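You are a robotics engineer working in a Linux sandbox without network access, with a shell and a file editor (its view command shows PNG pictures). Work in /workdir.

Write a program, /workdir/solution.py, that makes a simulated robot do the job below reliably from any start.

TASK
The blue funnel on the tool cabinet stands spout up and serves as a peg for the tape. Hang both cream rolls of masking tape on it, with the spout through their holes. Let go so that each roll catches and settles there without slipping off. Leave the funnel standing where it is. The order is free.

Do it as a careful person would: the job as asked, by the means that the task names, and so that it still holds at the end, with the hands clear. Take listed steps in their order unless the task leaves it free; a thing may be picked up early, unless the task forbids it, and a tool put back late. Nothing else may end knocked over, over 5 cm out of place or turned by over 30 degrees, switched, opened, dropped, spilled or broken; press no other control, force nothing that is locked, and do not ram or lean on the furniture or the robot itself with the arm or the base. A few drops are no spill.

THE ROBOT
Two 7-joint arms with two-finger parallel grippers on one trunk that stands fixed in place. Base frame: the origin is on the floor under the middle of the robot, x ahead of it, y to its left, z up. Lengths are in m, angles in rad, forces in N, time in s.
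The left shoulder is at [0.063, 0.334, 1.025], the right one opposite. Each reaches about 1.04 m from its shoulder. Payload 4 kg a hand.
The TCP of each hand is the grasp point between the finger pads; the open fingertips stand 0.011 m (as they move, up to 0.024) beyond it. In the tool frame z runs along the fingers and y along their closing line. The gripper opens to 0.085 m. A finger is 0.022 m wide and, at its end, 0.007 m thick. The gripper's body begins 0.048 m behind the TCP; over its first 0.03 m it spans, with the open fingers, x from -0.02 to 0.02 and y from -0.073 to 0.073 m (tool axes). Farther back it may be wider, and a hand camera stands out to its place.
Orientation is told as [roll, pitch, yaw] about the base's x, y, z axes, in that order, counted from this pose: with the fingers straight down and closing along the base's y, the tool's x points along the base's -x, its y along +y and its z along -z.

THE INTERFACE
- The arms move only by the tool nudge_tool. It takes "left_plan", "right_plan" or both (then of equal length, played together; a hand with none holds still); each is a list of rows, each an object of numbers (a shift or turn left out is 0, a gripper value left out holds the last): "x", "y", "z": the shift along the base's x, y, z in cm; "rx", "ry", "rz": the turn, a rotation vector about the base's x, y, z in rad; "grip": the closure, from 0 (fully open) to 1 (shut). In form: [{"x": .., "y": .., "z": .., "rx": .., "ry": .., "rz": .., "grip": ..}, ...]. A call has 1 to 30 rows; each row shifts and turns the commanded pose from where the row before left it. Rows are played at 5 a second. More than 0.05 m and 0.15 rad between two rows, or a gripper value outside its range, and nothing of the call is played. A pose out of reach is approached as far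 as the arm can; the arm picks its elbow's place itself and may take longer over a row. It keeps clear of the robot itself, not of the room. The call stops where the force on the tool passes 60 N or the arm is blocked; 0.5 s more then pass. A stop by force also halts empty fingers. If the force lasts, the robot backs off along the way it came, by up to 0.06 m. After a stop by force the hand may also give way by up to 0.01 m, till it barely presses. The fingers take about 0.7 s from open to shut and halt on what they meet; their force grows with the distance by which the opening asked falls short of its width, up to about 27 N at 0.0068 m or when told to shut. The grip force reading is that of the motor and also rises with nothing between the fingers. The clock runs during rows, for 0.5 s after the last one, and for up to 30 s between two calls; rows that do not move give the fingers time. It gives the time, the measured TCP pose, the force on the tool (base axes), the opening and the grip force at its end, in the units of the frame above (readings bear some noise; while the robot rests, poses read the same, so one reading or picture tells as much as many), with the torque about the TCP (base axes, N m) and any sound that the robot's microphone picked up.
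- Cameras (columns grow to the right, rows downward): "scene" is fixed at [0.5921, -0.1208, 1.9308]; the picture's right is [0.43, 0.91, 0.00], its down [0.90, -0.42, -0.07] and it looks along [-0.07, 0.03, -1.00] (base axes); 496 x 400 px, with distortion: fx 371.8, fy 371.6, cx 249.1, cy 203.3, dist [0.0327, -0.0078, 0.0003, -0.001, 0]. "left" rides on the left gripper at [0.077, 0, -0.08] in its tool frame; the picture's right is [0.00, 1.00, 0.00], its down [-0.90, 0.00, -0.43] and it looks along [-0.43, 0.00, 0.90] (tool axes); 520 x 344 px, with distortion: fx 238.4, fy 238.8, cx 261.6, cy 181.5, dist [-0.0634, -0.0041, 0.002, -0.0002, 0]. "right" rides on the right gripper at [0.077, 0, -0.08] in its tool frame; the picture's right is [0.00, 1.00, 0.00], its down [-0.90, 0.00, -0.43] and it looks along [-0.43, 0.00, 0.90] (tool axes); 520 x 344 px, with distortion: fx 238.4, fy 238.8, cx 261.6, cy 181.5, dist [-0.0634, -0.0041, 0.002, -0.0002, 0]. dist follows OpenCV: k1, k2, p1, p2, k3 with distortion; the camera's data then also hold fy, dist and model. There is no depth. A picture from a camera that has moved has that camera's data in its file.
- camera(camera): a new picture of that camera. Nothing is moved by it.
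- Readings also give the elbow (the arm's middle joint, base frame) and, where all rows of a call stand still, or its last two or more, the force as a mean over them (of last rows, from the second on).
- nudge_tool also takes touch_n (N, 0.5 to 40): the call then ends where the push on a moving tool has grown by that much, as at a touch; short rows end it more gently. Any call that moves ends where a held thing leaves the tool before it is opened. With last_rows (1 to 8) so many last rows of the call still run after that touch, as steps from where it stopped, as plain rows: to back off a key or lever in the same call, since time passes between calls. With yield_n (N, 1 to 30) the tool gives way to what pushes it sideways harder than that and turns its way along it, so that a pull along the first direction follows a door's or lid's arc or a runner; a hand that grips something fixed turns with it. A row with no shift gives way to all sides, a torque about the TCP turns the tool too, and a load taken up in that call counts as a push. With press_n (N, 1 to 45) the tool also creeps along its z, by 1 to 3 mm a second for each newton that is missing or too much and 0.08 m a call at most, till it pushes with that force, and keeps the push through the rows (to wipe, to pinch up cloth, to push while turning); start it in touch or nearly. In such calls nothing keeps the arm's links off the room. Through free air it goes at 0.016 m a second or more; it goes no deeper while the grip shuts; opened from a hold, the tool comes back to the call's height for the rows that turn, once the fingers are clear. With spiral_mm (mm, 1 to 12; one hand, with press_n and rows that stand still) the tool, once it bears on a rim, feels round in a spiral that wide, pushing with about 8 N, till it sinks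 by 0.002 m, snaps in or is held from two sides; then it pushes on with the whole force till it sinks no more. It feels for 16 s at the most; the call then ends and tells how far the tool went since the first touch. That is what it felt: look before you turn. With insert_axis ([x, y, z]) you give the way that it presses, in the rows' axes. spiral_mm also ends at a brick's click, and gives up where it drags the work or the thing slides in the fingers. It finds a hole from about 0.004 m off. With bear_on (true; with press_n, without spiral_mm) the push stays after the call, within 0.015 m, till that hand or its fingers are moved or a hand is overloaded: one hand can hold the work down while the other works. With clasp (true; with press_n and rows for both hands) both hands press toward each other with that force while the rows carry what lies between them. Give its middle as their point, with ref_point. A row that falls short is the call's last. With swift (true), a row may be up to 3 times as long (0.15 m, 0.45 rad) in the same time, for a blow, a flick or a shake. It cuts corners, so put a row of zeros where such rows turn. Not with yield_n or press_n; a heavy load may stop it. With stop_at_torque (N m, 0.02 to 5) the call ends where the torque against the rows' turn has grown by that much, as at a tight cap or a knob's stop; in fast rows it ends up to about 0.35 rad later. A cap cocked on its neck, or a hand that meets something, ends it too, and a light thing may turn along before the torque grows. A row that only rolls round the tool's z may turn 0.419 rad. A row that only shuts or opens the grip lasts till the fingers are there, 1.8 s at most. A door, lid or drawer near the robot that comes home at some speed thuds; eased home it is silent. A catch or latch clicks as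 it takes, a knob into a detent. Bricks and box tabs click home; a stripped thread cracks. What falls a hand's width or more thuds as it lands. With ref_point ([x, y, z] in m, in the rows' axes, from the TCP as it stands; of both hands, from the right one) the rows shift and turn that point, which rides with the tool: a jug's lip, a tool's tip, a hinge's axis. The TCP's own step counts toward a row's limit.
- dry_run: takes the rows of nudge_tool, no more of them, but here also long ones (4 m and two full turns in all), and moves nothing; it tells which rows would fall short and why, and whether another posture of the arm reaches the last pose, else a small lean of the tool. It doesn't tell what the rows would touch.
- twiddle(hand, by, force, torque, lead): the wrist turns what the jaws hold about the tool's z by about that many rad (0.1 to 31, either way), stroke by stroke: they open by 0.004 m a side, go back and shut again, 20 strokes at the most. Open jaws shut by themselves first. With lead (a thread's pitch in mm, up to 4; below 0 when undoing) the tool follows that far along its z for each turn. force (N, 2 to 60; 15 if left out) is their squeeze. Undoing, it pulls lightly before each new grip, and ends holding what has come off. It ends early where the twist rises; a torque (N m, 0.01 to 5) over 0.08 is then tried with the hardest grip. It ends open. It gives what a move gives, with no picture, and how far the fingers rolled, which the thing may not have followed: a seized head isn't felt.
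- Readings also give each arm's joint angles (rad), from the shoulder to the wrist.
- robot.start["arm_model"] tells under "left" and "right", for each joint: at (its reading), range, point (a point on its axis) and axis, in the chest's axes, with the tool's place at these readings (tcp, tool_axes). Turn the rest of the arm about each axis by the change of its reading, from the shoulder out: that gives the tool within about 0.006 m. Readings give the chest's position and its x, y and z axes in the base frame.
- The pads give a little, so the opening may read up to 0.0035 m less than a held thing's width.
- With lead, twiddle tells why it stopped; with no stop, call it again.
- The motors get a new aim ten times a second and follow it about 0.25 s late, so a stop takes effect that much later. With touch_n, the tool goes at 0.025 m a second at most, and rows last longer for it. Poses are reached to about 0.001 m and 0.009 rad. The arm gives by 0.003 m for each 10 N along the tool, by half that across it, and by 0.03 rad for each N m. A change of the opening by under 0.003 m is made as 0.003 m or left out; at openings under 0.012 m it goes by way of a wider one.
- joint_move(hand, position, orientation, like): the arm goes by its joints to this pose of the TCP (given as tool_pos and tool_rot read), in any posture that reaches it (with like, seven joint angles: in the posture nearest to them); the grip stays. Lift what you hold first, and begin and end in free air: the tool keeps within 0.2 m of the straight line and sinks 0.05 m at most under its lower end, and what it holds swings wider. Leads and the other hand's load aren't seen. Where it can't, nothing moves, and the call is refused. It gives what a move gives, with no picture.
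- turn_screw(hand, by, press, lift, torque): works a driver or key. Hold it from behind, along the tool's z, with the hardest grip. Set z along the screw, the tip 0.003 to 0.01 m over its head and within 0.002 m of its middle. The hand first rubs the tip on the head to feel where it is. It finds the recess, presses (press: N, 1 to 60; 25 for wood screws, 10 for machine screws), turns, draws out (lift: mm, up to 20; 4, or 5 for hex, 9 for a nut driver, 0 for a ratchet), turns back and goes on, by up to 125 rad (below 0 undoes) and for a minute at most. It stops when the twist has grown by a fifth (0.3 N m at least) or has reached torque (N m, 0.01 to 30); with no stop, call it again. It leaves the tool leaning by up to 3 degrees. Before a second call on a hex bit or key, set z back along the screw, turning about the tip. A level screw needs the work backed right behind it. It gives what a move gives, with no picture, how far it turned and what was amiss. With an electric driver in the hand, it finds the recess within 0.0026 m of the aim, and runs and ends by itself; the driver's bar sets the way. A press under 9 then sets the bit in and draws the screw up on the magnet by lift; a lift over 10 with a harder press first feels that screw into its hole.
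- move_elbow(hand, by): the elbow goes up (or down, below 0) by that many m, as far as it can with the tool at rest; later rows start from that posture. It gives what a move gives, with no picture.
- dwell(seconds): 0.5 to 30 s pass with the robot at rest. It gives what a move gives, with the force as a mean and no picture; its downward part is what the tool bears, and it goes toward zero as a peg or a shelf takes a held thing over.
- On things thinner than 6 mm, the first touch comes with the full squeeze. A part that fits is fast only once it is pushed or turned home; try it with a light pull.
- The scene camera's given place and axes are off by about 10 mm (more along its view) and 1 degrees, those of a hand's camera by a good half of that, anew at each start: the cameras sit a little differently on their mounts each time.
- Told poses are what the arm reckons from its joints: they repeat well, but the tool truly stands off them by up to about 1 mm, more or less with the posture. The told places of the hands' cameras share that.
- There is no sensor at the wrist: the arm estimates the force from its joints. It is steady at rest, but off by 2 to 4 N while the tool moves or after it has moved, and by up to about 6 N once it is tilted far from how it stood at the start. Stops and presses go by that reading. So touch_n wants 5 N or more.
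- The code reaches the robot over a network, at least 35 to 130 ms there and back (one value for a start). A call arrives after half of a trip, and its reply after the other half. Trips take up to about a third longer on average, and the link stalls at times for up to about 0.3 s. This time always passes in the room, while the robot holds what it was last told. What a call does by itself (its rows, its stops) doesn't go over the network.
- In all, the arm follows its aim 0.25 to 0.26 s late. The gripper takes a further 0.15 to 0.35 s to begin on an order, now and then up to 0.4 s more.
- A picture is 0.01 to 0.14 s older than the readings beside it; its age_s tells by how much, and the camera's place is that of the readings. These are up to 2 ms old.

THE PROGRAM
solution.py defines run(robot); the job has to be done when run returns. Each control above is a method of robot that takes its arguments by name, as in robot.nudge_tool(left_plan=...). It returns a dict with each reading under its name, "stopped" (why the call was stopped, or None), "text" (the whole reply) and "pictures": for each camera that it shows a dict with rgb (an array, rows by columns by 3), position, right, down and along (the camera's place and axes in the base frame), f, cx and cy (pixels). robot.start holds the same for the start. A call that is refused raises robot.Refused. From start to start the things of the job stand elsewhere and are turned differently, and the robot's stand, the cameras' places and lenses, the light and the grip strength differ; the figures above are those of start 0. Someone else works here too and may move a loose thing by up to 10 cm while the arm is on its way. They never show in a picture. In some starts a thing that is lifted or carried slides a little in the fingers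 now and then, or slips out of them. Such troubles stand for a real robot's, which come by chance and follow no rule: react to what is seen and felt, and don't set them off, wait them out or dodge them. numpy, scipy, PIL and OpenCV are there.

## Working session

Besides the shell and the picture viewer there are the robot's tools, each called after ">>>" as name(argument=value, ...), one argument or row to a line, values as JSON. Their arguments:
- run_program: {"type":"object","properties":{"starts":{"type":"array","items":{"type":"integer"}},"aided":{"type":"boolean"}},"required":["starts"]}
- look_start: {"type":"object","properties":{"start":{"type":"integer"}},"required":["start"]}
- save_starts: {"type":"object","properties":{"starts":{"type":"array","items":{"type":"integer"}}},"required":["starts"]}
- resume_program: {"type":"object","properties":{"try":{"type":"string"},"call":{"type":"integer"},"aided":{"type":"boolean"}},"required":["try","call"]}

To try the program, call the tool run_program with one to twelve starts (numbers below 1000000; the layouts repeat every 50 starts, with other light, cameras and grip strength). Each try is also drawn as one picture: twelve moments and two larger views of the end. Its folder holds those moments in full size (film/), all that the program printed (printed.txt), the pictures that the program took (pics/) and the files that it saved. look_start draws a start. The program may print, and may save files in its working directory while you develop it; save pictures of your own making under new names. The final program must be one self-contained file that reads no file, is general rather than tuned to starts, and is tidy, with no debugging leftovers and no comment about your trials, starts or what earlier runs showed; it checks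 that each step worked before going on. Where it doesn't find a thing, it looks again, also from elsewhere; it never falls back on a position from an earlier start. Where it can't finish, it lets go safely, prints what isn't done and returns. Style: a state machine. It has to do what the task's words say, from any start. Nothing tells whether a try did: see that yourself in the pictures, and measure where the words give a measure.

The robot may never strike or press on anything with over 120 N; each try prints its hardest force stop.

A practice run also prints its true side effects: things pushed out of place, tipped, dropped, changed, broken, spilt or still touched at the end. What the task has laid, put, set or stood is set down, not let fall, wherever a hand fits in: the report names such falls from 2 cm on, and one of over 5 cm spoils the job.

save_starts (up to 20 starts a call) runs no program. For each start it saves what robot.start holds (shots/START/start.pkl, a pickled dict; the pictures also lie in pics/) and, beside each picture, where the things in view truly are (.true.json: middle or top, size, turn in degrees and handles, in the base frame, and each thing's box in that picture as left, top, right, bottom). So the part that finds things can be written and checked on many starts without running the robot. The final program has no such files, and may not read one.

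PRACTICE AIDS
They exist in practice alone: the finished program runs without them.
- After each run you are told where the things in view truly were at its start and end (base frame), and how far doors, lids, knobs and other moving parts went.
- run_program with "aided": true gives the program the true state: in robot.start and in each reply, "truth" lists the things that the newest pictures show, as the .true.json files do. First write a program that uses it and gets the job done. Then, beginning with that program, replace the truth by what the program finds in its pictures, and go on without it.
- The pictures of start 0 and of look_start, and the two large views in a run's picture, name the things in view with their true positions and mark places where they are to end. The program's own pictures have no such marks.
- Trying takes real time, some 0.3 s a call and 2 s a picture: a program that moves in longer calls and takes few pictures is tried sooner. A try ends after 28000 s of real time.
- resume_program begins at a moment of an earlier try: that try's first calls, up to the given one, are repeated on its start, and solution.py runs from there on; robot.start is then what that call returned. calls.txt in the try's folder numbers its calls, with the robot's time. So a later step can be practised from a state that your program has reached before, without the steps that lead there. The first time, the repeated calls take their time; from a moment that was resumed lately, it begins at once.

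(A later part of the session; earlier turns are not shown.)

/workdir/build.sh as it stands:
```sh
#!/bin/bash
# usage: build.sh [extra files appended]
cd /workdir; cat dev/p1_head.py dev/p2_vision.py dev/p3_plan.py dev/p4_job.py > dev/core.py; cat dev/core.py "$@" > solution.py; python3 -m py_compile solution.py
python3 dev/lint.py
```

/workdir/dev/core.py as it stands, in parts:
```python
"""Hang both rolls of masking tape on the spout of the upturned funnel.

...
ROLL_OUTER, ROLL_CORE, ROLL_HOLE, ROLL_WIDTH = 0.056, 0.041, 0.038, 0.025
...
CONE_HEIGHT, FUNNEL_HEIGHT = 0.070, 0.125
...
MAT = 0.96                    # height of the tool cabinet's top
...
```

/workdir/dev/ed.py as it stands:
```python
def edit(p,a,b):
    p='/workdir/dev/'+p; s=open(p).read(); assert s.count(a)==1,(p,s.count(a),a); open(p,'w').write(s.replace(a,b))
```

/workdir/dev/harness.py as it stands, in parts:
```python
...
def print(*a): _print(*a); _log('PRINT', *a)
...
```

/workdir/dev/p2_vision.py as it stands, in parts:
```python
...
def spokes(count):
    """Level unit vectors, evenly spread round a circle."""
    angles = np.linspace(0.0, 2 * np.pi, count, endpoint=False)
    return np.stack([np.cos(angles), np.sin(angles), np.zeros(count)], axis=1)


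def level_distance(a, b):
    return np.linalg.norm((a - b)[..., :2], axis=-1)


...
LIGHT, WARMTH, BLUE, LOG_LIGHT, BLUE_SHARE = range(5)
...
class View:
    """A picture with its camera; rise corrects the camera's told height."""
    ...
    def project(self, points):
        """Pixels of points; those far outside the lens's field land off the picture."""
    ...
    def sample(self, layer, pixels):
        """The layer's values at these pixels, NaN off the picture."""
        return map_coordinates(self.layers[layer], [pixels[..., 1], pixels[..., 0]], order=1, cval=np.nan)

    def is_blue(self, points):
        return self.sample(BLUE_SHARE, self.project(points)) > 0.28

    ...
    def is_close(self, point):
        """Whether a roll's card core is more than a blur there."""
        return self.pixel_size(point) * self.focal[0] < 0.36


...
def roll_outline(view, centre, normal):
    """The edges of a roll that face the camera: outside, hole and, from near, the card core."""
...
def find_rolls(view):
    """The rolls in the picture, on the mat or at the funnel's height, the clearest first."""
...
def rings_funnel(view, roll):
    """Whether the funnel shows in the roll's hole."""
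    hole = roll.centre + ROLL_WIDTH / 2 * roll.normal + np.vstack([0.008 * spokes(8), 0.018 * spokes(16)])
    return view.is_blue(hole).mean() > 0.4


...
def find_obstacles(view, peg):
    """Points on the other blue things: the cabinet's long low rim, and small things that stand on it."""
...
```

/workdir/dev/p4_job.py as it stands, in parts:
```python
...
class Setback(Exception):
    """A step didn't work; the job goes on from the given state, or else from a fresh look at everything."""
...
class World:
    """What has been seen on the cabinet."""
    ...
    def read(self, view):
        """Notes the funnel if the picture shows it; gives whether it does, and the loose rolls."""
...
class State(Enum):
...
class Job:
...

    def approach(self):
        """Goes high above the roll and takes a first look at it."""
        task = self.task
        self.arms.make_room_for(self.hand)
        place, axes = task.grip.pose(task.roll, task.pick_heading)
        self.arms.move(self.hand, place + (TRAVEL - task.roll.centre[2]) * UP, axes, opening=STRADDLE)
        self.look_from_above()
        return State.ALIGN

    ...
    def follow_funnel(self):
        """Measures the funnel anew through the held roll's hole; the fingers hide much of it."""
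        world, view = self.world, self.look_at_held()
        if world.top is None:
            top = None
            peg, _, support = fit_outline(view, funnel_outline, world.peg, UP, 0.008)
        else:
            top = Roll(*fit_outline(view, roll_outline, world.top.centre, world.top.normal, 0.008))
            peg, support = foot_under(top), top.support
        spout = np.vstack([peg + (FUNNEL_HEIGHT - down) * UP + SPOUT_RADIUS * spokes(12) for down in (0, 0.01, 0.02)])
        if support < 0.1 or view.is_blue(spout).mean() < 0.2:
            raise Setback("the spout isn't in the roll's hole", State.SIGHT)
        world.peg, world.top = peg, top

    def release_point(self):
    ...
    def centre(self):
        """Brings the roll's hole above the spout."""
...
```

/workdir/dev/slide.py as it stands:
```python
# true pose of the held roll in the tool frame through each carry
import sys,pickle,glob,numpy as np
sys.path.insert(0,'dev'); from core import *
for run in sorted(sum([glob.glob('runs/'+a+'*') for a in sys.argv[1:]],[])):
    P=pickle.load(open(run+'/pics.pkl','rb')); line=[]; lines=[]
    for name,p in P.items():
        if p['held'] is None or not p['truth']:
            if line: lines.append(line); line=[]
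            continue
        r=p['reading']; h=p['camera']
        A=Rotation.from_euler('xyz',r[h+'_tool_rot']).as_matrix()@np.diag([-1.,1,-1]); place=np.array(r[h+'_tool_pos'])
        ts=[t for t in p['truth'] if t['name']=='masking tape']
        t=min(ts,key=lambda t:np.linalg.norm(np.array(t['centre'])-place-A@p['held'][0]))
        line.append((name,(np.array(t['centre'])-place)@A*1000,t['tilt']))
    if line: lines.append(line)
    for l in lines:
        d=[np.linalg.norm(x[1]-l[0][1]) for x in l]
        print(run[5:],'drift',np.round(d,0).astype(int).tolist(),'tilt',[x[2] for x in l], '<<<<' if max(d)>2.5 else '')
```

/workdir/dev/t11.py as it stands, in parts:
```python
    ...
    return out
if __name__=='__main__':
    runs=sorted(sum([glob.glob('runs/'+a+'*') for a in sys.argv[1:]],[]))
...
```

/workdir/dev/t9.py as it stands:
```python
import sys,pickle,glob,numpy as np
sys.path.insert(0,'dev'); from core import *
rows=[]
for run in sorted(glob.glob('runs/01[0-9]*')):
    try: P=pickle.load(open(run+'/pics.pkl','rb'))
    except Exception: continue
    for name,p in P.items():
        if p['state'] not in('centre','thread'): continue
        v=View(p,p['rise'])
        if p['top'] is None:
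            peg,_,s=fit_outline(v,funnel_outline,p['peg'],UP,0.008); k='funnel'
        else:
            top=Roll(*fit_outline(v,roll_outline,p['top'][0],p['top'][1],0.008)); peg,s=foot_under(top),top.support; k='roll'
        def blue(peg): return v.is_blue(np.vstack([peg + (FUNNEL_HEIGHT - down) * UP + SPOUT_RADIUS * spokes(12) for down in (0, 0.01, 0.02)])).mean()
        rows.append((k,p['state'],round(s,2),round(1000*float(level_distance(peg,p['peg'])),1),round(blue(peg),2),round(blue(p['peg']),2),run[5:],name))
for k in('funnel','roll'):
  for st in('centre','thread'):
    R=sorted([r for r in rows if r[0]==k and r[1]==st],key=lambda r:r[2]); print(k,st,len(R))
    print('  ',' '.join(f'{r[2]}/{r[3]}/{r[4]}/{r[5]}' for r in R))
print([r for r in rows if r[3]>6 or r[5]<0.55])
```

```bash
cd /workdir; sed -i "s#runs/01\[0-3\]\*#runs/01[0-9]*#" dev/t9.py; python3 dev/t9.py | sed 's/np.float64//g' | awk '/^   /{n=split($0,a," "); mn=9; for(i=1;i<=n;i++){split(a[i],b,"/"); if(b[3]<mn)mn=b[3]}; print "   min blue",mn, " first:",a[1],a[2],a[3],a[4]; next}{print}'; python3 dev/t7.py 012 013
```

```text
funnel centre 40
   min blue 0.78  first: 0.24/0.9/0.78/0.86 0.24/2.3/1.0/1.0 0.25/3.1/0.92/0.81 0.25/3.2/0.78/0.83
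funnel thread 40
   min blue 0.53  first: 0.15/1.5/0.58/0.5 0.18/1.9/0.75/0.81 0.18/1.3/0.75/0.69 0.18/1.2/0.72/0.75
roll centre 42
   min blue 0.53  first: 0.22/2.9/0.53/0.47 0.23/3.2/0.53/0.47 0.23/3.1/0.58/0.53 0.26/19.5/0.58/1.0
roll thread 40
   min blue 0.53  first: 0.12/5.8/0.53/0.75 0.14/5.0/0.94/0.83 0.19/1.3/0.64/0.67 0.2/0.9/0.83/0.78
[('roll', 'centre', 0.22, 2.9, (0.53), (0.47), '010_start29', '19centre'), ('roll', 'centre', 0.23, 3.2, (0.53), (0.47), '010_start29', '21centre'), ('roll', 'centre', 0.23, 3.1, (0.58), (0.53), '010_start29', '23centre'), ('roll', 'centre', 0.26, 19.5, (0.58), (1.0), '011_start103', '25centre'), ('roll', 'thread', 0.24, 16.4, (0.53), (1.0), '011_start103', '26thread'), ('funnel', 'thread', 0.21, 1.2, (0.53), (0.53), '012_start110', '18thread'), ('funnel', 'thread', 0.15, 1.5, (0.58), (0.5), '012_start159', '11thread')]
top 0 high 1 21 support [0.24 0.33] blue [0.78 0.92 1.  ] | false support [0.   0.03 0.13] blue [0.   0.06 0.47] accepted 0.01
top 0 high 0 21 support [0.15 0.21] blue [0.53 0.58 0.72] | false support [0.   0.04 0.15] blue [0.   0.16 0.5 ] accepted 0.0
top 1 high 1 18 support [0.28 0.42] blue [0.44 0.57 0.85] | false support [0.03 0.08 0.11] blue [0.   0.   0.47] accepted 0.0
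top 1 high 0 18 support [0.12 0.26] blue [0.53 0.6  0.72] | false support [0.03 0.07 0.11] blue [0.   0.19 0.5 ] accepted 0.0
('012_start165', '16centre', True, np.True_) [0.282 0.444 0.002]
('013_start25', '16centre', True, np.True_) [0.437 0.472 0.002]
('012_start110', '18thread', False, np.False_) [0.214 0.528 0.001]
('013_start52', '17thread', True, np.False_) [0.116 0.528 0.004]
('012_start155', '9thread', False, np.False_) [0.226 0.556 0.002]
```

```bash
cd /workdir; cat > dev/t12.py <<'EOF'
import sys,pickle,cv2,numpy as np
sys.path.insert(0,'dev'); from core import *
ims=[]
for x in sys.argv[1:]:
    run,name=x.split(':'); p=pickle.load(open('runs/'+run+'/pics.pkl','rb'))[name]; v=View(p,p['rise'])
    im=cv2.resize(p['rgb'][:,:,::-1].copy(),None,fx=1.5,fy=1.5,interpolation=cv2.INTER_CUBIC)
    def dots(pts,c):
        for u in v.project(pts): cv2.circle(im,tuple(int(x) for x in (u+0.5)*1.5),1,c,-1)
    w=World(); ok,loose=w.read(v)
    if p['camera']=='scene':
        rim,cl=find_obstacles(v,w.peg); dots(rim,(0,255,0)); dots(cl,(0,0,255))
    else:
        for roll in find_rolls(v):
            hole = roll.centre + ROLL_WIDTH / 2 * roll.normal + np.vstack([0.008 * spokes(8), 0.018 * spokes(16)])
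            print(x,roll,v.sample(BLUE_SHARE,v.project(hole)).round(2)); dots(hole,(0,0,255))
            for e in roll_outline(v,roll.centre,roll.normal): dots(e[0],(0,255,0))
    cv2.putText(im,x,(5,20),0,0.6,(0,255,255),2)
    c=np.zeros((600,780,3),np.uint8); c[:im.shape[0],:im.shape[1]]=im; ims.append(c)
if len(ims)%2: ims.append(ims[0]*0)
cv2.imwrite('m.png',np.vstack([np.hstack(ims[i:i+2]) for i in range(0,len(ims),2)]))
EOF
python3 dev/t12.py 012_start103:28inspect 012_start110:0survey 012_start150:0survey 008_start4:0survey
```

```text
012_start103:28inspect Roll(centre=array([0.76352136, 0.07946825, 1.02800926]), normal=array([-0.01001161,  0.00809067,  0.99991715]), support=0.7511737089201878) [-0.3   0.26  0.35  0.35  0.25  0.09 -0.21 -0.29 -0.2   0.05  0.49  0.2
  0.16  0.33  0.42  0.46  0.3   0.36  0.35 -0.18 -0.28 -0.18 -0.2  -0.18]
```

View /workdir/m.png

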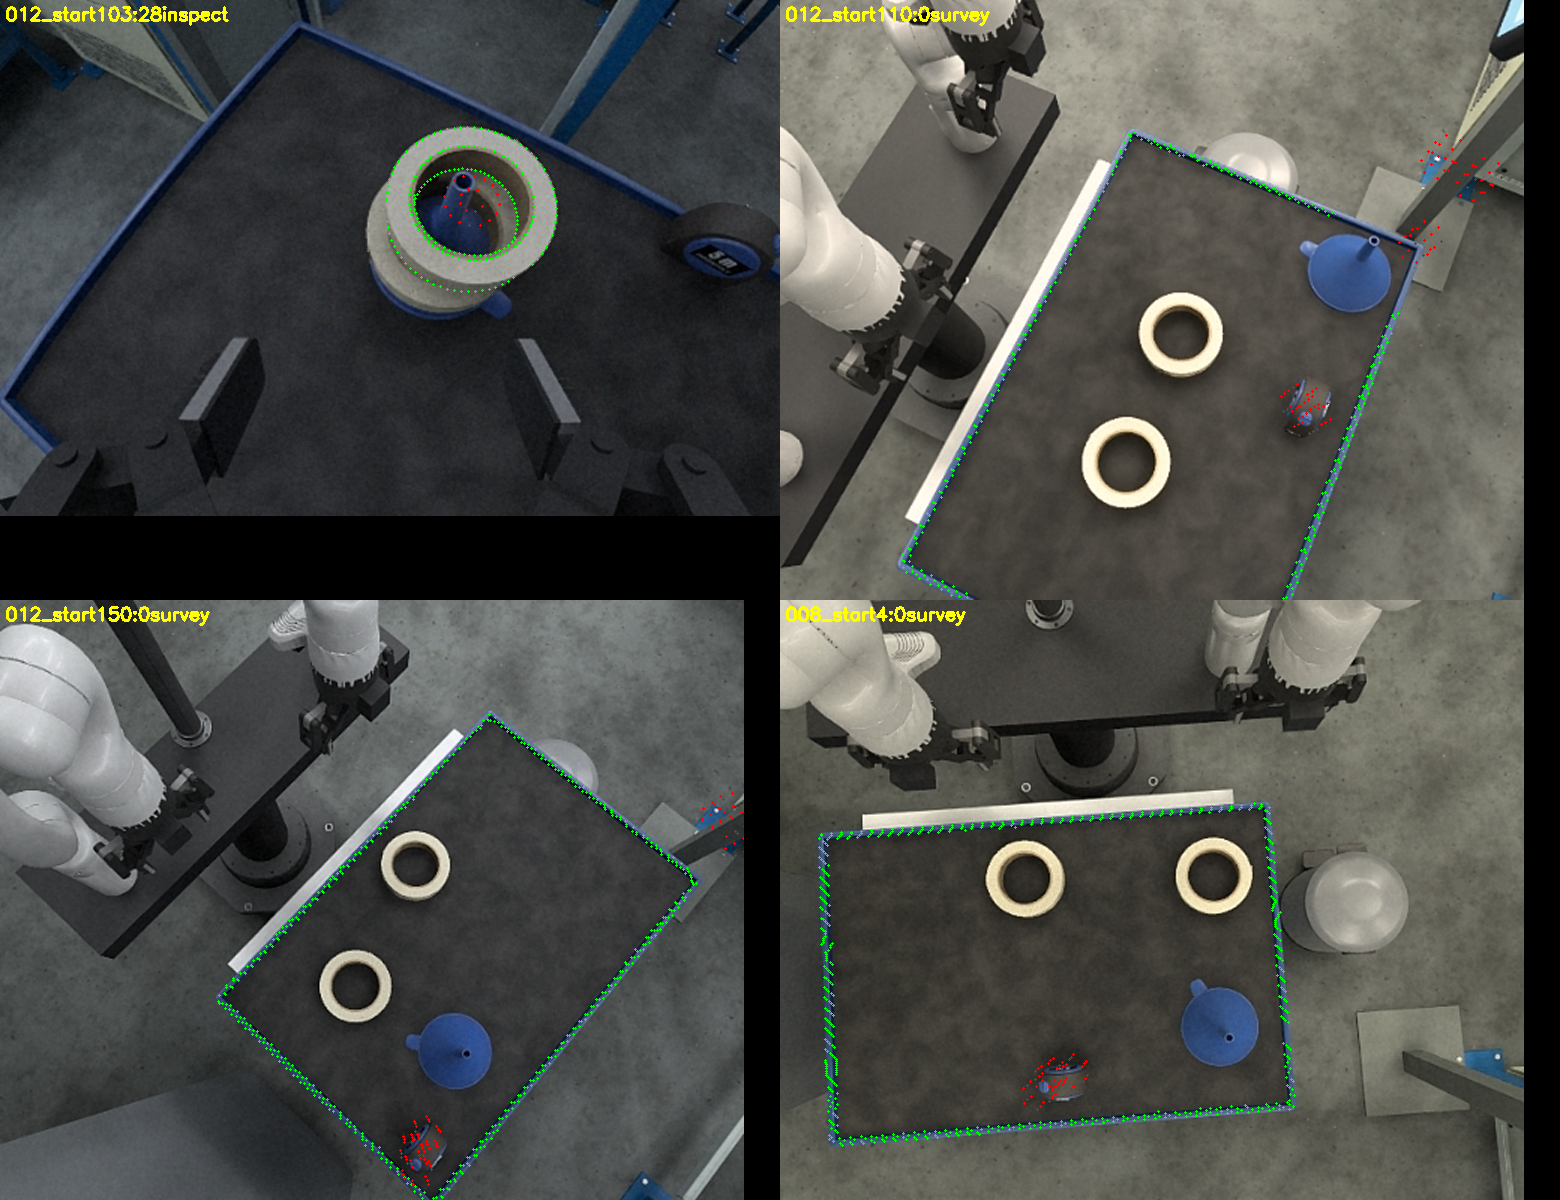

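```bash
cd /workdir; cat > dev/t13.py <<'EOF'
import sys,pickle,glob,numpy as np
sys.path.insert(0,'dev'); from core import *
from multiprocessing import Pool
def one(run):
    out=[]
    try: P=pickle.load(open(run+'/pics.pkl','rb'))
    except Exception: return out
    for name,p in P.items():
        if 'camera' not in p or p['state'] not in('survey','sight','inspect','search','approach'): continue
        if p['state']=='survey' and name=='0survey': continue
        v=View(p,p['rise']); T=[t for t in p['truth'] if t['name']=='masking tape']; F=[t for t in p['truth'] if t['name']=='funnel']
        if not T: continue
        for roll in find_rolls(v):
            t=min(T,key=lambda t:np.linalg.norm(np.array(t['centre'])-roll.centre))
            d=np.linalg.norm(np.array(t['centre'])-roll.centre)
            hung=bool(F) and level_distance(np.array(F[0]['centre']),np.array(t['centre']))<0.04 and t['centre'][2]<1.06
            s=[v.is_blue(roll.centre+k*ROLL_WIDTH/2*roll.normal+np.vstack([0.008*spokes(8),0.018*spokes(16)])).mean() for k in(1,0,-1)]
            out.append((run[5:],name,p['state'],hung,round(d,3),round(t['centre'][2],3),round(roll.support,2),*np.round(s,2)))
    return out
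if __name__=='__main__':
    runs=sorted(sum([glob.glob('runs/'+a+'*') for a in sys.argv[1:]],[]))
    with Pool(2) as pool: R=sum(pool.map(one,runs),[])
    pickle.dump(R,open('dev/t13.pkl','wb'))
    for st in('survey','sight','inspect','approach','search'):
        for hung in(True,False):
            a=np.array([r[-3:] for r in R if r[2]==st and r[3]==hung])
            if len(a): print(st,hung,len(a),'min/5%/50%' if hung else 'max',np.percentile(a,[0,5,50],axis=0).T.round(2).tolist() if hung else a.max(axis=0))
    for r in R:
        if (r[3] and min(r[-2:])<0.45) or (not r[3] and max(r[-3:])>0.1): print(str(r).replace('np.float64',''))
EOF
python3 dev/t13.py 008 009 010 011 012 013
```

```text
survey True 6 min/5%/50% [[0.79, 0.84, 1.0], [0.83, 0.87, 1.0], [0.96, 0.97, 1.0]]
survey False 27 max [0. 0. 0.]
sight True 54 min/5%/50% [[0.83, 0.88, 0.96], [1.0, 1.0, 1.0], [0.83, 0.92, 1.0]]
sight False 95 max [0.21 0.12 0.17]
inspect True 95 min/5%/50% [[0.38, 0.62, 0.88], [0.62, 0.79, 1.0], [0.71, 0.96, 1.0]]
inspect False 26 max [0. 0. 0.]
approach True 44 min/5%/50% [[0.17, 0.72, 1.0], [0.5, 0.93, 1.0], [0.5, 0.59, 1.0]]
approach False 191 max [0. 0. 0.]
search False 4 max [0. 0. 0.]
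('008_start4', '15sight', 'sight', np.False_, (0.008), 1.115, 0.65, (0.04), (0.12), (0.17))
('008_start8', '7sight', 'sight', np.False_, (0.008), 1.115, 0.68, (0.12), (0.08), (0.08))
('008_start8', '17sight', 'sight', np.False_, (0.008), 1.115, 0.66, (0.21), (0.08), (0.12))
('012_start151', '21sight', 'sight', np.False_, (0.005), 1.115, 0.7, (0.12), (0.12), (0.0))
```

```bash
cd /workdir; python3 - <<'EOF'
import sys; sys.path.insert(0,'dev')
from ed import edit
edit('p2_vision.py','''    hole = roll.centre + ROLL_WIDTH / 2 * roll.normal + np.vstack([0.008 * spokes(8), 0.018 * spokes(16)])
    return view.is_blue(hole).mean() > 0.4


def is_hung(view, roll):
    off_mat = roll.centre[2] - roll.half_height > MAT + 0.008
    return rings_funnel(view, roll) and (off_mat or not view.is_close(roll.centre))
''','''    return view.is_blue(roll.centre + np.vstack([0.008 * spokes(8), 0.018 * spokes(16)])).mean() > 0.35


def is_hung(view, roll):
    """Whether the roll is round the funnel and, as far as its height can be told, borne by it."""
    borne = MAT + 0.008 + roll.half_height < roll.centre[2] < MAT + FUNNEL_HEIGHT
    return rings_funnel(view, roll) and (borne or not view.is_close(roll.centre))
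''')
edit('p4_job.py','''        if support < 0.1 or view.is_blue(spout).mean() < 0.2:
            raise Setback("the spout isn't in the roll's hole", State.SIGHT)
        world.peg, world.top = peg, top
''','''        if support < 0.08 or view.is_blue(spout).mean() < 0.25:
            raise Setback("the spout isn't in the roll's hole", State.SIGHT)
        if support > 0.17:
            world.peg, world.top = peg, top
''')
EOF
./build.sh; python3 dev/t11.py 008 009 010 011 012 013 | grep -v survey; python3 dev/t5.py | tail -5
```

```text
unused globals: []
302 [[0.55952381 0.55952381]
 [0.74506816 0.74798851]
 [0.80952381 0.80952381]]
(2, 0.7, np.float64(0.6), [0.61, -0.31], [0.78, 0.02])
(2, 0.7, np.float64(0.6), [0.61, -0.31], [0.78, 0.02])
(5, 0.7, np.float64(0.6), [0.73, 0.25], [0.52, 0.18])
(5, 0.7, np.float64(0.6), [0.72, 0.32], [0.52, 0.18])
(5, 0.7, np.float64(0.6), [0.73, 0.25], [0.52, 0.18])
```

```bash
cd /workdir; ./build.sh dev/harness.py; tail -3 solution.py
```

```text
unused globals: []
    if '_inject' in globals(): _inject(job, spy)
    try: job.run()
    finally: _pickle.dump(spy.pics, open('pics.pkl', 'wb'))
```

>>> run_program(
  starts=[71,52,108,1203,2305,3407,4509,5611,6713,7815,8917,9019],
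  aided=true,
)

```text
start 71: the program ran to its end; ended at 93 s after 55 calls; force stops 0; side effects: none; picture: runs/014_start71/film.png
truly, at the start (base frame, m): masking tape middle [0.607, -0.162, 0.972], turned -35.0 degrees; funnel middle [0.728, 0.093, 1.022], turned 57.0 degrees; masking tape middle [0.56, 0.237, 0.972], turned -100.0 degrees; top tool cabinet drawer middle [0.518, 0.0, 0.863], slid to 0.0 (shut 0.0, open 0.375)
truly, at the end (base frame, m): masking tape middle [0.72, 0.083, 1.007], turned -19.0 degrees; funnel middle [0.726, 0.09, 1.022], turned 57.0 degrees; masking tape middle [0.722, 0.081, 1.032], turned -121.0 degrees
truly, parts that move: top tool cabinet drawer slides from 0 (shut) to 375 (open) mm: 0 at the start, 0 to 0 on the way, 0 at the end; second tool cabinet drawer slides from 0 (shut) to 375 (open) mm: 0 at the start, 0 to 0 on the way, 0 at the end; third tool cabinet drawer slides from 0 (shut) to 375 (open) mm: 0 at the start, 0 to 0 on the way, 0 at the end
align: the roll has moved
Both rolls hang on the funnel.

start 52: the program ran to its end; ended at 87 s after 50 calls; force stops 0; side effects: none; picture: runs/014_start52/film.png
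truly, at the start (base frame, m): masking tape middle [0.606, -0.304, 0.972], turned 76.0 degrees; funnel middle [0.782, 0.03, 1.022], turned 103.0 degrees; masking tape middle [0.552, -0.099, 0.972], turned -104.0 degrees; left supply cupboard door middle [0.459, -0.838, 0.92], turned to 0.0 degrees (shut 0.0, open 105.0); top tool cabinet drawer middle [0.568, -0.05, 0.863], slid to 0.0 (shut 0.0, open 0.375)
truly, at the end (base frame, m): masking tape middle [0.787, 0.027, 1.03], turned 112.0 degrees; funnel middle [0.783, 0.034, 1.022], turned 102.0 degrees; masking tape middle [0.785, 0.025, 1.005], turned -78.0 degrees
truly, parts that move: left supply cupboard door turns from 0 (shut) to 105 (open) degrees: 0 at the start, 0 to 0 on the way, 0 at the end; top tool cabinet drawer slides from 0 (shut) to 375 (open) mm: 0 at the start, 0 to 0 on the way, 0 at the end; second tool cabinet drawer slides from 0 (shut) to 375 (open) mm: 0 at the start, 0 to 0 on the way, 0 at the end; third tool cabinet drawer slides from 0 (shut) to 375 (open) mm: 0 at the start, 0 to 0 on the way, 0 at the end
Both rolls hang on the funnel.

start 108: the program ran to its end; ended at 89 s after 56 calls; force stops 0; side effects: none; picture: runs/014_start108/film.png
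truly, at the start (base frame, m): masking tape middle [0.606, 0.068, 0.972], turned 39.0 degrees; funnel middle [0.842, 0.29, 1.022], turned -123.0 degrees; masking tape middle [0.587, 0.26, 0.972], turned -166.0 degrees; top tool cabinet drawer middle [0.618, 0.05, 0.863], slid to 0.0 (shut 0.0, open 0.375)
truly, at the end (base frame, m): masking tape middle [0.847, 0.299, 1.007], turned 41.0 degrees; funnel middle [0.841, 0.289, 1.022], turned -123.0 degrees; masking tape middle [0.847, 0.298, 1.032], turned -147.0 degrees
truly, parts that move: top tool cabinet drawer slides from 0 (shut) to 375 (open) mm: 0 at the start, 0 to 0 on the way, 0 at the end; second tool cabinet drawer slides from 0 (shut) to 375 (open) mm: 0 at the start, 0 to 0 on the way, 0 at the end; third tool cabinet drawer slides from 0 (shut) to 375 (open) mm: 0 at the start, 0 to 0 on the way, 0 at the end
align: the roll has moved
Both rolls hang on the funnel.

start 1203: the program ran to its end; ended at 80 s after 48 calls; force stops 0; side effects: none; picture: runs/014_start1203/film.png
truly, at the start (base frame, m): masking tape middle [0.631, -0.104, 0.972], turned -134.0 degrees; funnel middle [0.738, 0.065, 1.022], turned -99.0 degrees; masking tape middle [0.674, 0.234, 0.972], turned 108.0 degrees; left supply cupboard door middle [0.459, -0.788, 0.92], turned to 0.0 degrees (shut 0.0, open 105.0)
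truly, at the end (base frame, m): masking tape middle [0.739, 0.074, 1.005], turned -127.0 degrees; funnel middle [0.737, 0.063, 1.022], turned -99.0 degrees; masking tape middle [0.74, 0.072, 1.03], turned 118.0 degrees
truly, parts that move: left supply cupboard door turns from 0 (shut) to 105 (open) degrees: 0 at the start, 0 to 0 on the way, 0 at the end; top tool cabinet drawer slides from 0 (shut) to 375 (open) mm: 0 at the start, 0 to 0 on the way, 0 at the end; second tool cabinet drawer slides from 0 (shut) to 375 (open) mm: 0 at the start, 0 to 0 on the way, 0 at the end; third tool cabinet drawer slides from 0 (shut) to 375 (open) mm: 0 at the start, 0 to 0 on the way, 0 at the end
Both rolls hang on the funnel.

start 2305: the program ran to its end; ended at 93 s after 55 calls; force stops 0; side effects: none; picture: runs/014_start2305/film.png
truly, at the start (base frame, m): masking tape middle [0.553, -0.161, 0.972], turned -46.0 degrees; funnel middle [0.538, 0.181, 1.022], turned -2.0 degrees; masking tape middle [0.746, 0.253, 0.972], turned -68.0 degrees
truly, at the end (base frame, m): masking tape middle [0.528, 0.183, 1.005], turned -35.0 degrees; funnel middle [0.539, 0.181, 1.022], turned -4.0 degrees; masking tape middle [0.528, 0.182, 1.03], turned -68.0 degrees
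truly, parts that move: top tool cabinet drawer slides from 0 (shut) to 375 (open) mm: 0 at the start, 0 to 0 on the way, 0 at the end; second tool cabinet drawer slides from 0 (shut) to 375 (open) mm: 0 at the start, 0 to 0 on the way, 0 at the end; third tool cabinet drawer slides from 0 (shut) to 375 (open) mm: 0 at the start, 0 to 0 on the way, 0 at the end
align: the roll has moved
Both rolls hang on the funnel.

start 3407: the program ran to its end; ended at 77 s after 48 calls; force stops 0; side effects: none; picture: runs/014_start3407/film.png
truly, at the start (base frame, m): masking tape middle [0.622, -0.037, 0.972], turned 129.0 degrees; funnel middle [0.793, 0.15, 1.022], turned -155.0 degrees; masking tape middle [0.594, 0.215, 0.972], turned 32.0 degrees; top tool cabinet drawer middle [0.618, -0.05, 0.863], slid to 0.0 (shut 0.0, open 0.375)
truly, at the end (base frame, m): masking tape middle [0.803, 0.154, 1.006], turned 165.0 degrees; funnel middle [0.793, 0.151, 1.022], turned -156.0 degrees; masking tape middle [0.805, 0.155, 1.031], turned 16.0 degrees
truly, parts that move: top tool cabinet drawer slides from 0 (shut) to 375 (open) mm: 0 at the start, 0 to 0 on the way, 0 at the end; second tool cabinet drawer slides from 0 (shut) to 375 (open) mm: 0 at the start, 0 to 0 on the way, 0 at the end; third tool cabinet drawer slides from 0 (shut) to 375 (open) mm: 0 at the start, 0 to 0 on the way, 0 at the end
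Both rolls hang on the funnel.

start 4509: the program ran to its end; ended at 101 s after 56 calls; force stops 0; side effects: none; picture: runs/014_start4509/film.png
truly, at the start (base frame, m): masking tape middle [0.57, -0.025, 0.972], turned 167.0 degrees; funnel middle [0.68, 0.175, 1.022], turned 80.0 degrees; masking tape middle [0.512, 0.297, 0.972], turned 125.0 degrees; top tool cabinet drawer middle [0.568, 0.05, 0.863], slid to 0.0 (shut 0.0, open 0.375)
truly, at the end (base frame, m): masking tape middle [0.679, 0.163, 1.006], turned 178.0 degrees; funnel middle [0.68, 0.172, 1.022], turned 80.0 degrees; masking tape middle [0.679, 0.163, 1.031], turned 134.0 degrees; left supply cupboard door middle [0.459, -0.738, 0.92], turned to 0.0 degrees (shut 0.0, open 105.0)
truly, parts that move: top tool cabinet drawer slides from 0 (shut) to 375 (open) mm: 0 at the start, 0 to 0 on the way, 0 at the end; left supply cupboard door turns from 0 (shut) to 105 (open) degrees: 0 at the start, 0 to 0 on the way, 0 at the end; second tool cabinet drawer slides from 0 (shut) to 375 (open) mm: 0 at the start, 0 to 0 on the way, 0 at the end; third tool cabinet drawer slides from 0 (shut) to 375 (open) mm: 0 at the start, 0 to 0 on the way, 0 at the end
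align: the roll has moved
Both rolls hang on the funnel.

start 5611: the program ran to its end; ended at 84 s after 50 calls; force stops 0; side effects: none; picture: runs/014_start5611/film.png
truly, at the start (base frame, m): masking tape middle [0.588, 0.056, 0.972], turned -28.0 degrees; funnel middle [0.745, 0.067, 1.022], turned 87.0 degrees; masking tape middle [0.743, 0.226, 0.972], turned -101.0 degrees; top tool cabinet drawer middle [0.618, 0.0, 0.863], slid to 0.0 (shut 0.0, open 0.375)
truly, at the end (base frame, m): masking tape middle [0.747, 0.059, 1.032], turned -31.0 degrees; funnel middle [0.746, 0.069, 1.022], turned 86.0 degrees; masking tape middle [0.745, 0.057, 1.006], turned -105.0 degrees
truly, parts that move: top tool cabinet drawer slides from 0 (shut) to 375 (open) mm: 0 at the start, 0 to 0 on the way, 0 at the end; second tool cabinet drawer slides from 0 (shut) to 375 (open) mm: 0 at the start, 0 to 0 on the way, 0 at the end; third tool cabinet drawer slides from 0 (shut) to 375 (open) mm: 0 at the start, 0 to 0 on the way, 0 at the end
Both rolls hang on the funnel.

start 6713: the program ran to its end; ended at 89 s after 51 calls; force stops 0; side effects: none; picture: runs/014_start6713/film.png
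truly, at the start (base frame, m): masking tape middle [0.57, -0.138, 0.972], turned 116.0 degrees; funnel middle [0.57, 0.045, 1.022], turned 146.0 degrees; masking tape middle [0.536, 0.219, 0.972], turned -82.0 degrees; top tool cabinet drawer middle [0.568, 0.0, 0.863], slid to 0.0 (shut 0.0, open 0.375)
truly, at the end (base frame, m): masking tape middle [0.577, 0.042, 1.03], turned 130.0 degrees; funnel middle [0.568, 0.047, 1.022], turned 146.0 degrees; masking tape middle [0.577, 0.041, 1.005], turned -93.0 degrees
truly, parts that move: top tool cabinet drawer slides from 0 (shut) to 375 (open) mm: 0 at the start, 0 to 0 on the way, 0 at the end; second tool cabinet drawer slides from 0 (shut) to 375 (open) mm: 0 at the start, 0 to 0 on the way, 0 at the end; third tool cabinet drawer slides from 0 (shut) to 375 (open) mm: 0 at the start, 0 to 0 on the way, 0 at the end
Both rolls hang on the funnel.

start 7815: the program ran to its end; ended at 79 s after 48 calls; force stops 0; side effects: none; picture: runs/014_start7815/film.png
truly, at the start (base frame, m): masking tape middle [0.627, -0.062, 0.972], turned 178.0 degrees; funnel middle [0.663, -0.233, 1.022], turned 151.0 degrees; masking tape middle [0.619, 0.124, 0.972], turned -71.0 degrees
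truly, at the end (base frame, m): masking tape middle [0.671, -0.237, 1.032], turned 168.0 degrees; funnel middle [0.663, -0.231, 1.022], turned 151.0 degrees; masking tape middle [0.672, -0.237, 1.006], turned -107.0 degrees
truly, parts that move: top tool cabinet drawer slides from 0 (shut) to 375 (open) mm: 0 at the start, 0 to 0 on the way, 0 at the end; second tool cabinet drawer slides from 0 (shut) to 375 (open) mm: 0 at the start, 0 to 0 on the way, 0 at the end; third tool cabinet drawer slides from 0 (shut) to 375 (open) mm: 0 at the start, 0 to 0 on the way, 0 at the end
Both rolls hang on the funnel.

start 8917: the program ran to its end; ended at 85 s after 49 calls; force stops 0; side effects: none; picture: runs/014_start8917/film.png
truly, at the start (base frame, m): masking tape middle [0.525, -0.109, 0.972], turned -105.0 degrees; funnel middle [0.823, -0.016, 1.022], turned -87.0 degrees; masking tape middle [0.685, 0.157, 0.972], turned -28.0 degrees; top tool cabinet drawer middle [0.568, 0.0, 0.863], slid to 0.0 (shut 0.0, open 0.375)
truly, at the end (base frame, m): masking tape middle [0.824, -0.009, 1.03], turned -88.0 degrees; funnel middle [0.822, -0.019, 1.022], turned -87.0 degrees; masking tape middle [0.823, -0.007, 1.005], turned -54.0 degrees
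truly, parts that move: top tool cabinet drawer slides from 0 (shut) to 375 (open) mm: 0 at the start, 0 to 0 on the way, 0 at the end; second tool cabinet drawer slides from 0 (shut) to 375 (open) mm: 0 at the start, 0 to 0 on the way, 0 at the end; third tool cabinet drawer slides from 0 (shut) to 375 (open) mm: 0 at the start, 0 to 0 on the way, 0 at the end
Both rolls hang on the funnel.

start 9019: the program ran to its end; ended at 88 s after 54 calls; force stops 0; side effects: none; picture: runs/014_start9019/film.png
truly, at the start (base frame, m): masking tape middle [0.578, -0.053, 0.972], turned 102.0 degrees; funnel middle [0.776, 0.127, 1.022], turned 72.0 degrees; masking tape middle [0.505, 0.107, 0.972], turned -39.0 degrees; top tool cabinet drawer middle [0.568, 0.0, 0.863], slid to 0.0 (shut 0.0, open 0.375)
truly, at the end (base frame, m): masking tape middle [0.775, 0.119, 1.03], turned 96.0 degrees; funnel middle [0.777, 0.127, 1.022], turned 72.0 degrees; masking tape middle [0.774, 0.118, 1.005], turned -48.0 degrees
truly, parts that move: top tool cabinet drawer slides from 0 (shut) to 375 (open) mm: 0 at the start, 0 to 0 on the way, 0 at the end; second tool cabinet drawer slides from 0 (shut) to 375 (open) mm: 0 at the start, 0 to 0 on the way, 0 at the end; third tool cabinet drawer slides from 0 (shut) to 375 (open) mm: 0 at the start, 0 to 0 on the way, 0 at the end
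align: the roll has moved
Both rolls hang on the funnel.
```

```bash
cd /workdir; python3 dev/slide.py 014 | awk '{print}' | cut -c1-90; python3 dev/stats.py 014; cat runs/014_start71/printed.txt; grep -c . runs/014_start71/calls.txt
```

```text
014_start108 drift [0, 1, 0, 1, 0] tilt [0, 1, 1, 0, 0] 
014_start108 drift [0, 0, 1, 1, 1] tilt [0, 1, 0, 0, 0] 
014_start1203 drift [0, 1, 0, 1, 1] tilt [0, 0, 0, 0, 0] 
014_start1203 drift [0, 1, 1, 1, 1] tilt [0, 0, 0, 0, 0] 
014_start2305 drift [0, 1, 1, 1, 1] tilt [0, 0, 0, 0, 0] 
014_start2305 drift [0, 1, 0, 1, 1] tilt [0, 0, 0, 0, 0] 
014_start3407 drift [0, 1, 1, 1, 1] tilt [0, 0, 0, 1, 1] 
014_start3407 drift [0, 1, 0, 1, 0] tilt [1, 0, 1, 1, 1] 
014_start4509 drift [0, 1, 1, 0, 1] tilt [0, 0, 0, 0, 0] 
014_start4509 drift [0, 0, 1, 1, 0] tilt [1, 1, 1, 1, 1] 
014_start52 drift [0, 0, 0, 1, 1] tilt [1, 1, 1, 1, 1] 
014_start52 drift [0, 0, 1, 1, 1] tilt [0, 0, 1, 0, 1] 
014_start5611 drift [0, 0, 1, 0, 1] tilt [0, 0, 1, 0, 0] 
014_start5611 drift [0, 1, 1, 0, 1] tilt [0, 0, 0, 0, 0] 
014_start6713 drift [0, 0, 1, 1, 0] tilt [0, 0, 0, 0, 0] 
014_start6713 drift [0, 1, 1, 1, 1] tilt [0, 0, 0, 0, 0] 
014_start71 drift [0, 1, 1, 1, 1] tilt [0, 0, 0, 1, 1] 
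014_start71 drift [0, 1, 1, 1, 1] tilt [0, 0, 1, 0, 0] 
014_start7815 drift [0, 1, 1, 1, 1] tilt [0, 0, 1, 0, 1] 
014_start7815 drift [0, 1, 0, 1, 1] tilt [0, 0, 1, 0, 0] 
014_start8917 drift [0, 1, 1, 1, 1] tilt [1, 1, 0, 1, 1] 
014_start8917 drift [0, 0, 0, 1, 1] tilt [1, 1, 0, 1, 1] 
014_start9019 drift [0, 1, 0, 1, 1] tilt [1, 1, 1, 1, 1] 
014_start9019 drift [0, 1, 0, 1, 1] tilt [0, 0, 0, 0, 0] 
014_start108 ['ahead 8 w 19.9 f 40', 'ahead 7 w 19.5 f 40'] funnel moved 1 rolls [(1.007, 2, 2), (1.032, 1, 2)]
014_start1203 ['ahead 8 w 19.2 f 40', 'ahead 8 w 18.9 f 40'] funnel moved 2 rolls [(1.005, 1, 2), (1.03, 2, 2)]
014_start2305 ['ahead 8 w 18.2 f 22', 'ahead 9 w 17.9 f 23'] funnel moved 1 rolls [(1.005, 2, 2), (1.03, 1, 2)]
014_start3407 ['ahead 10 w 20.0 f 38', 'ahead 9 w 20.0 f 38'] funnel moved 1 rolls [(1.006, 1, 2), (1.031, 3, 2)]
014_start4509 ['ahead 9 w 18.1 f 40', 'ahead 8 w 19.9 f 40'] funnel moved 3 rolls [(1.006, 1, 2), (1.031, 1, 2)]
014_start52 ['ahead 8 w 19.6 f 42', 'ahead 8 w 17.6 f 43'] funnel moved 4 rolls [(1.005, 1, 0), (1.03, 3, 0)]
014_start5611 ['ahead 8 w 19.5 f 35', 'ahead 8 w 19.1 f 35'] funnel moved 2 rolls [(1.006, 2, 2), (1.032, 2, 2)]
014_start6713 ['ahead 10 w 18.8 f 29', 'ahead 9 w 19.1 f 29'] funnel moved 3 rolls [(1.005, 1, 2), (1.03, 1, 2)]
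014_start71 ['ahead 9 w 20.1 f 28', 'ahead 9 w 20.1 f 28'] funnel moved 4 rolls [(1.007, 1, 2), (1.032, 2, 2)]
014_start7815 ['ahead 9 w 19.9 f 31', 'ahead 8 w 18.8 f 32'] funnel moved 2 rolls [(1.006, 1, 1), (1.032, 1, 1)]
014_start8917 ['ahead 8 w 20.1 f 45', 'ahead 8 w 19.7 f 45'] funnel moved 3 rolls [(1.005, 3, 3), (1.03, 3, 3)]
014_start9019 ['ahead 9 w 20.5 f 44', 'ahead 7 w 19.8 f 44'] funnel moved 1 rolls [(1.005, 1, 0), (1.03, 2, 0)]
align: the roll has moved
Both rolls hang on the funnel.
55
```

View /workdir/runs/014_start4509/film.png

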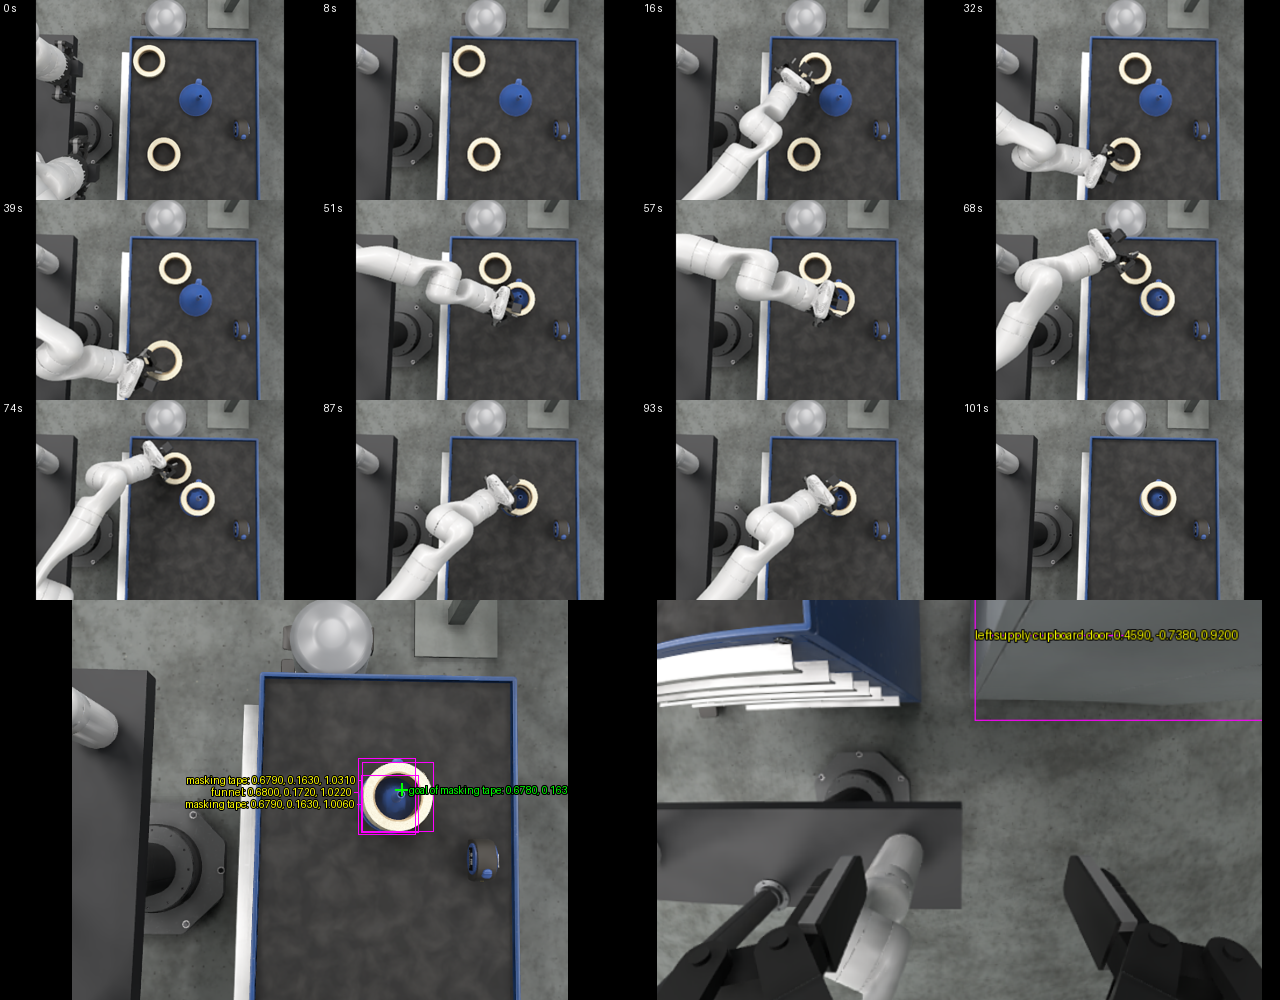

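```bash
cd /workdir; ./build.sh; cp solution.py dev/final_candidate.py; wc -l solution.py; awk 'length>120' solution.py; python3 -m pyflakes solution.py 2>&1 | head; grep -n -i -E "truth|open\(|pickle|debug|start [0-9]|trial|print\(" solution.py; md5sum solution.py
```

```text
unused globals: []
995 solution.py
python3.13: No module named pyflakes
702:        print(f"{state.name.lower()}: {setback}")
740:        print("Can't find", "the funnel." if world.peg is None else "a roll that is still to be hung.")
988:        print("Both rolls hang on the funnel." if hung == ROLLS
539b90f729742c49e0fbb043318cfd27  solution.py
```

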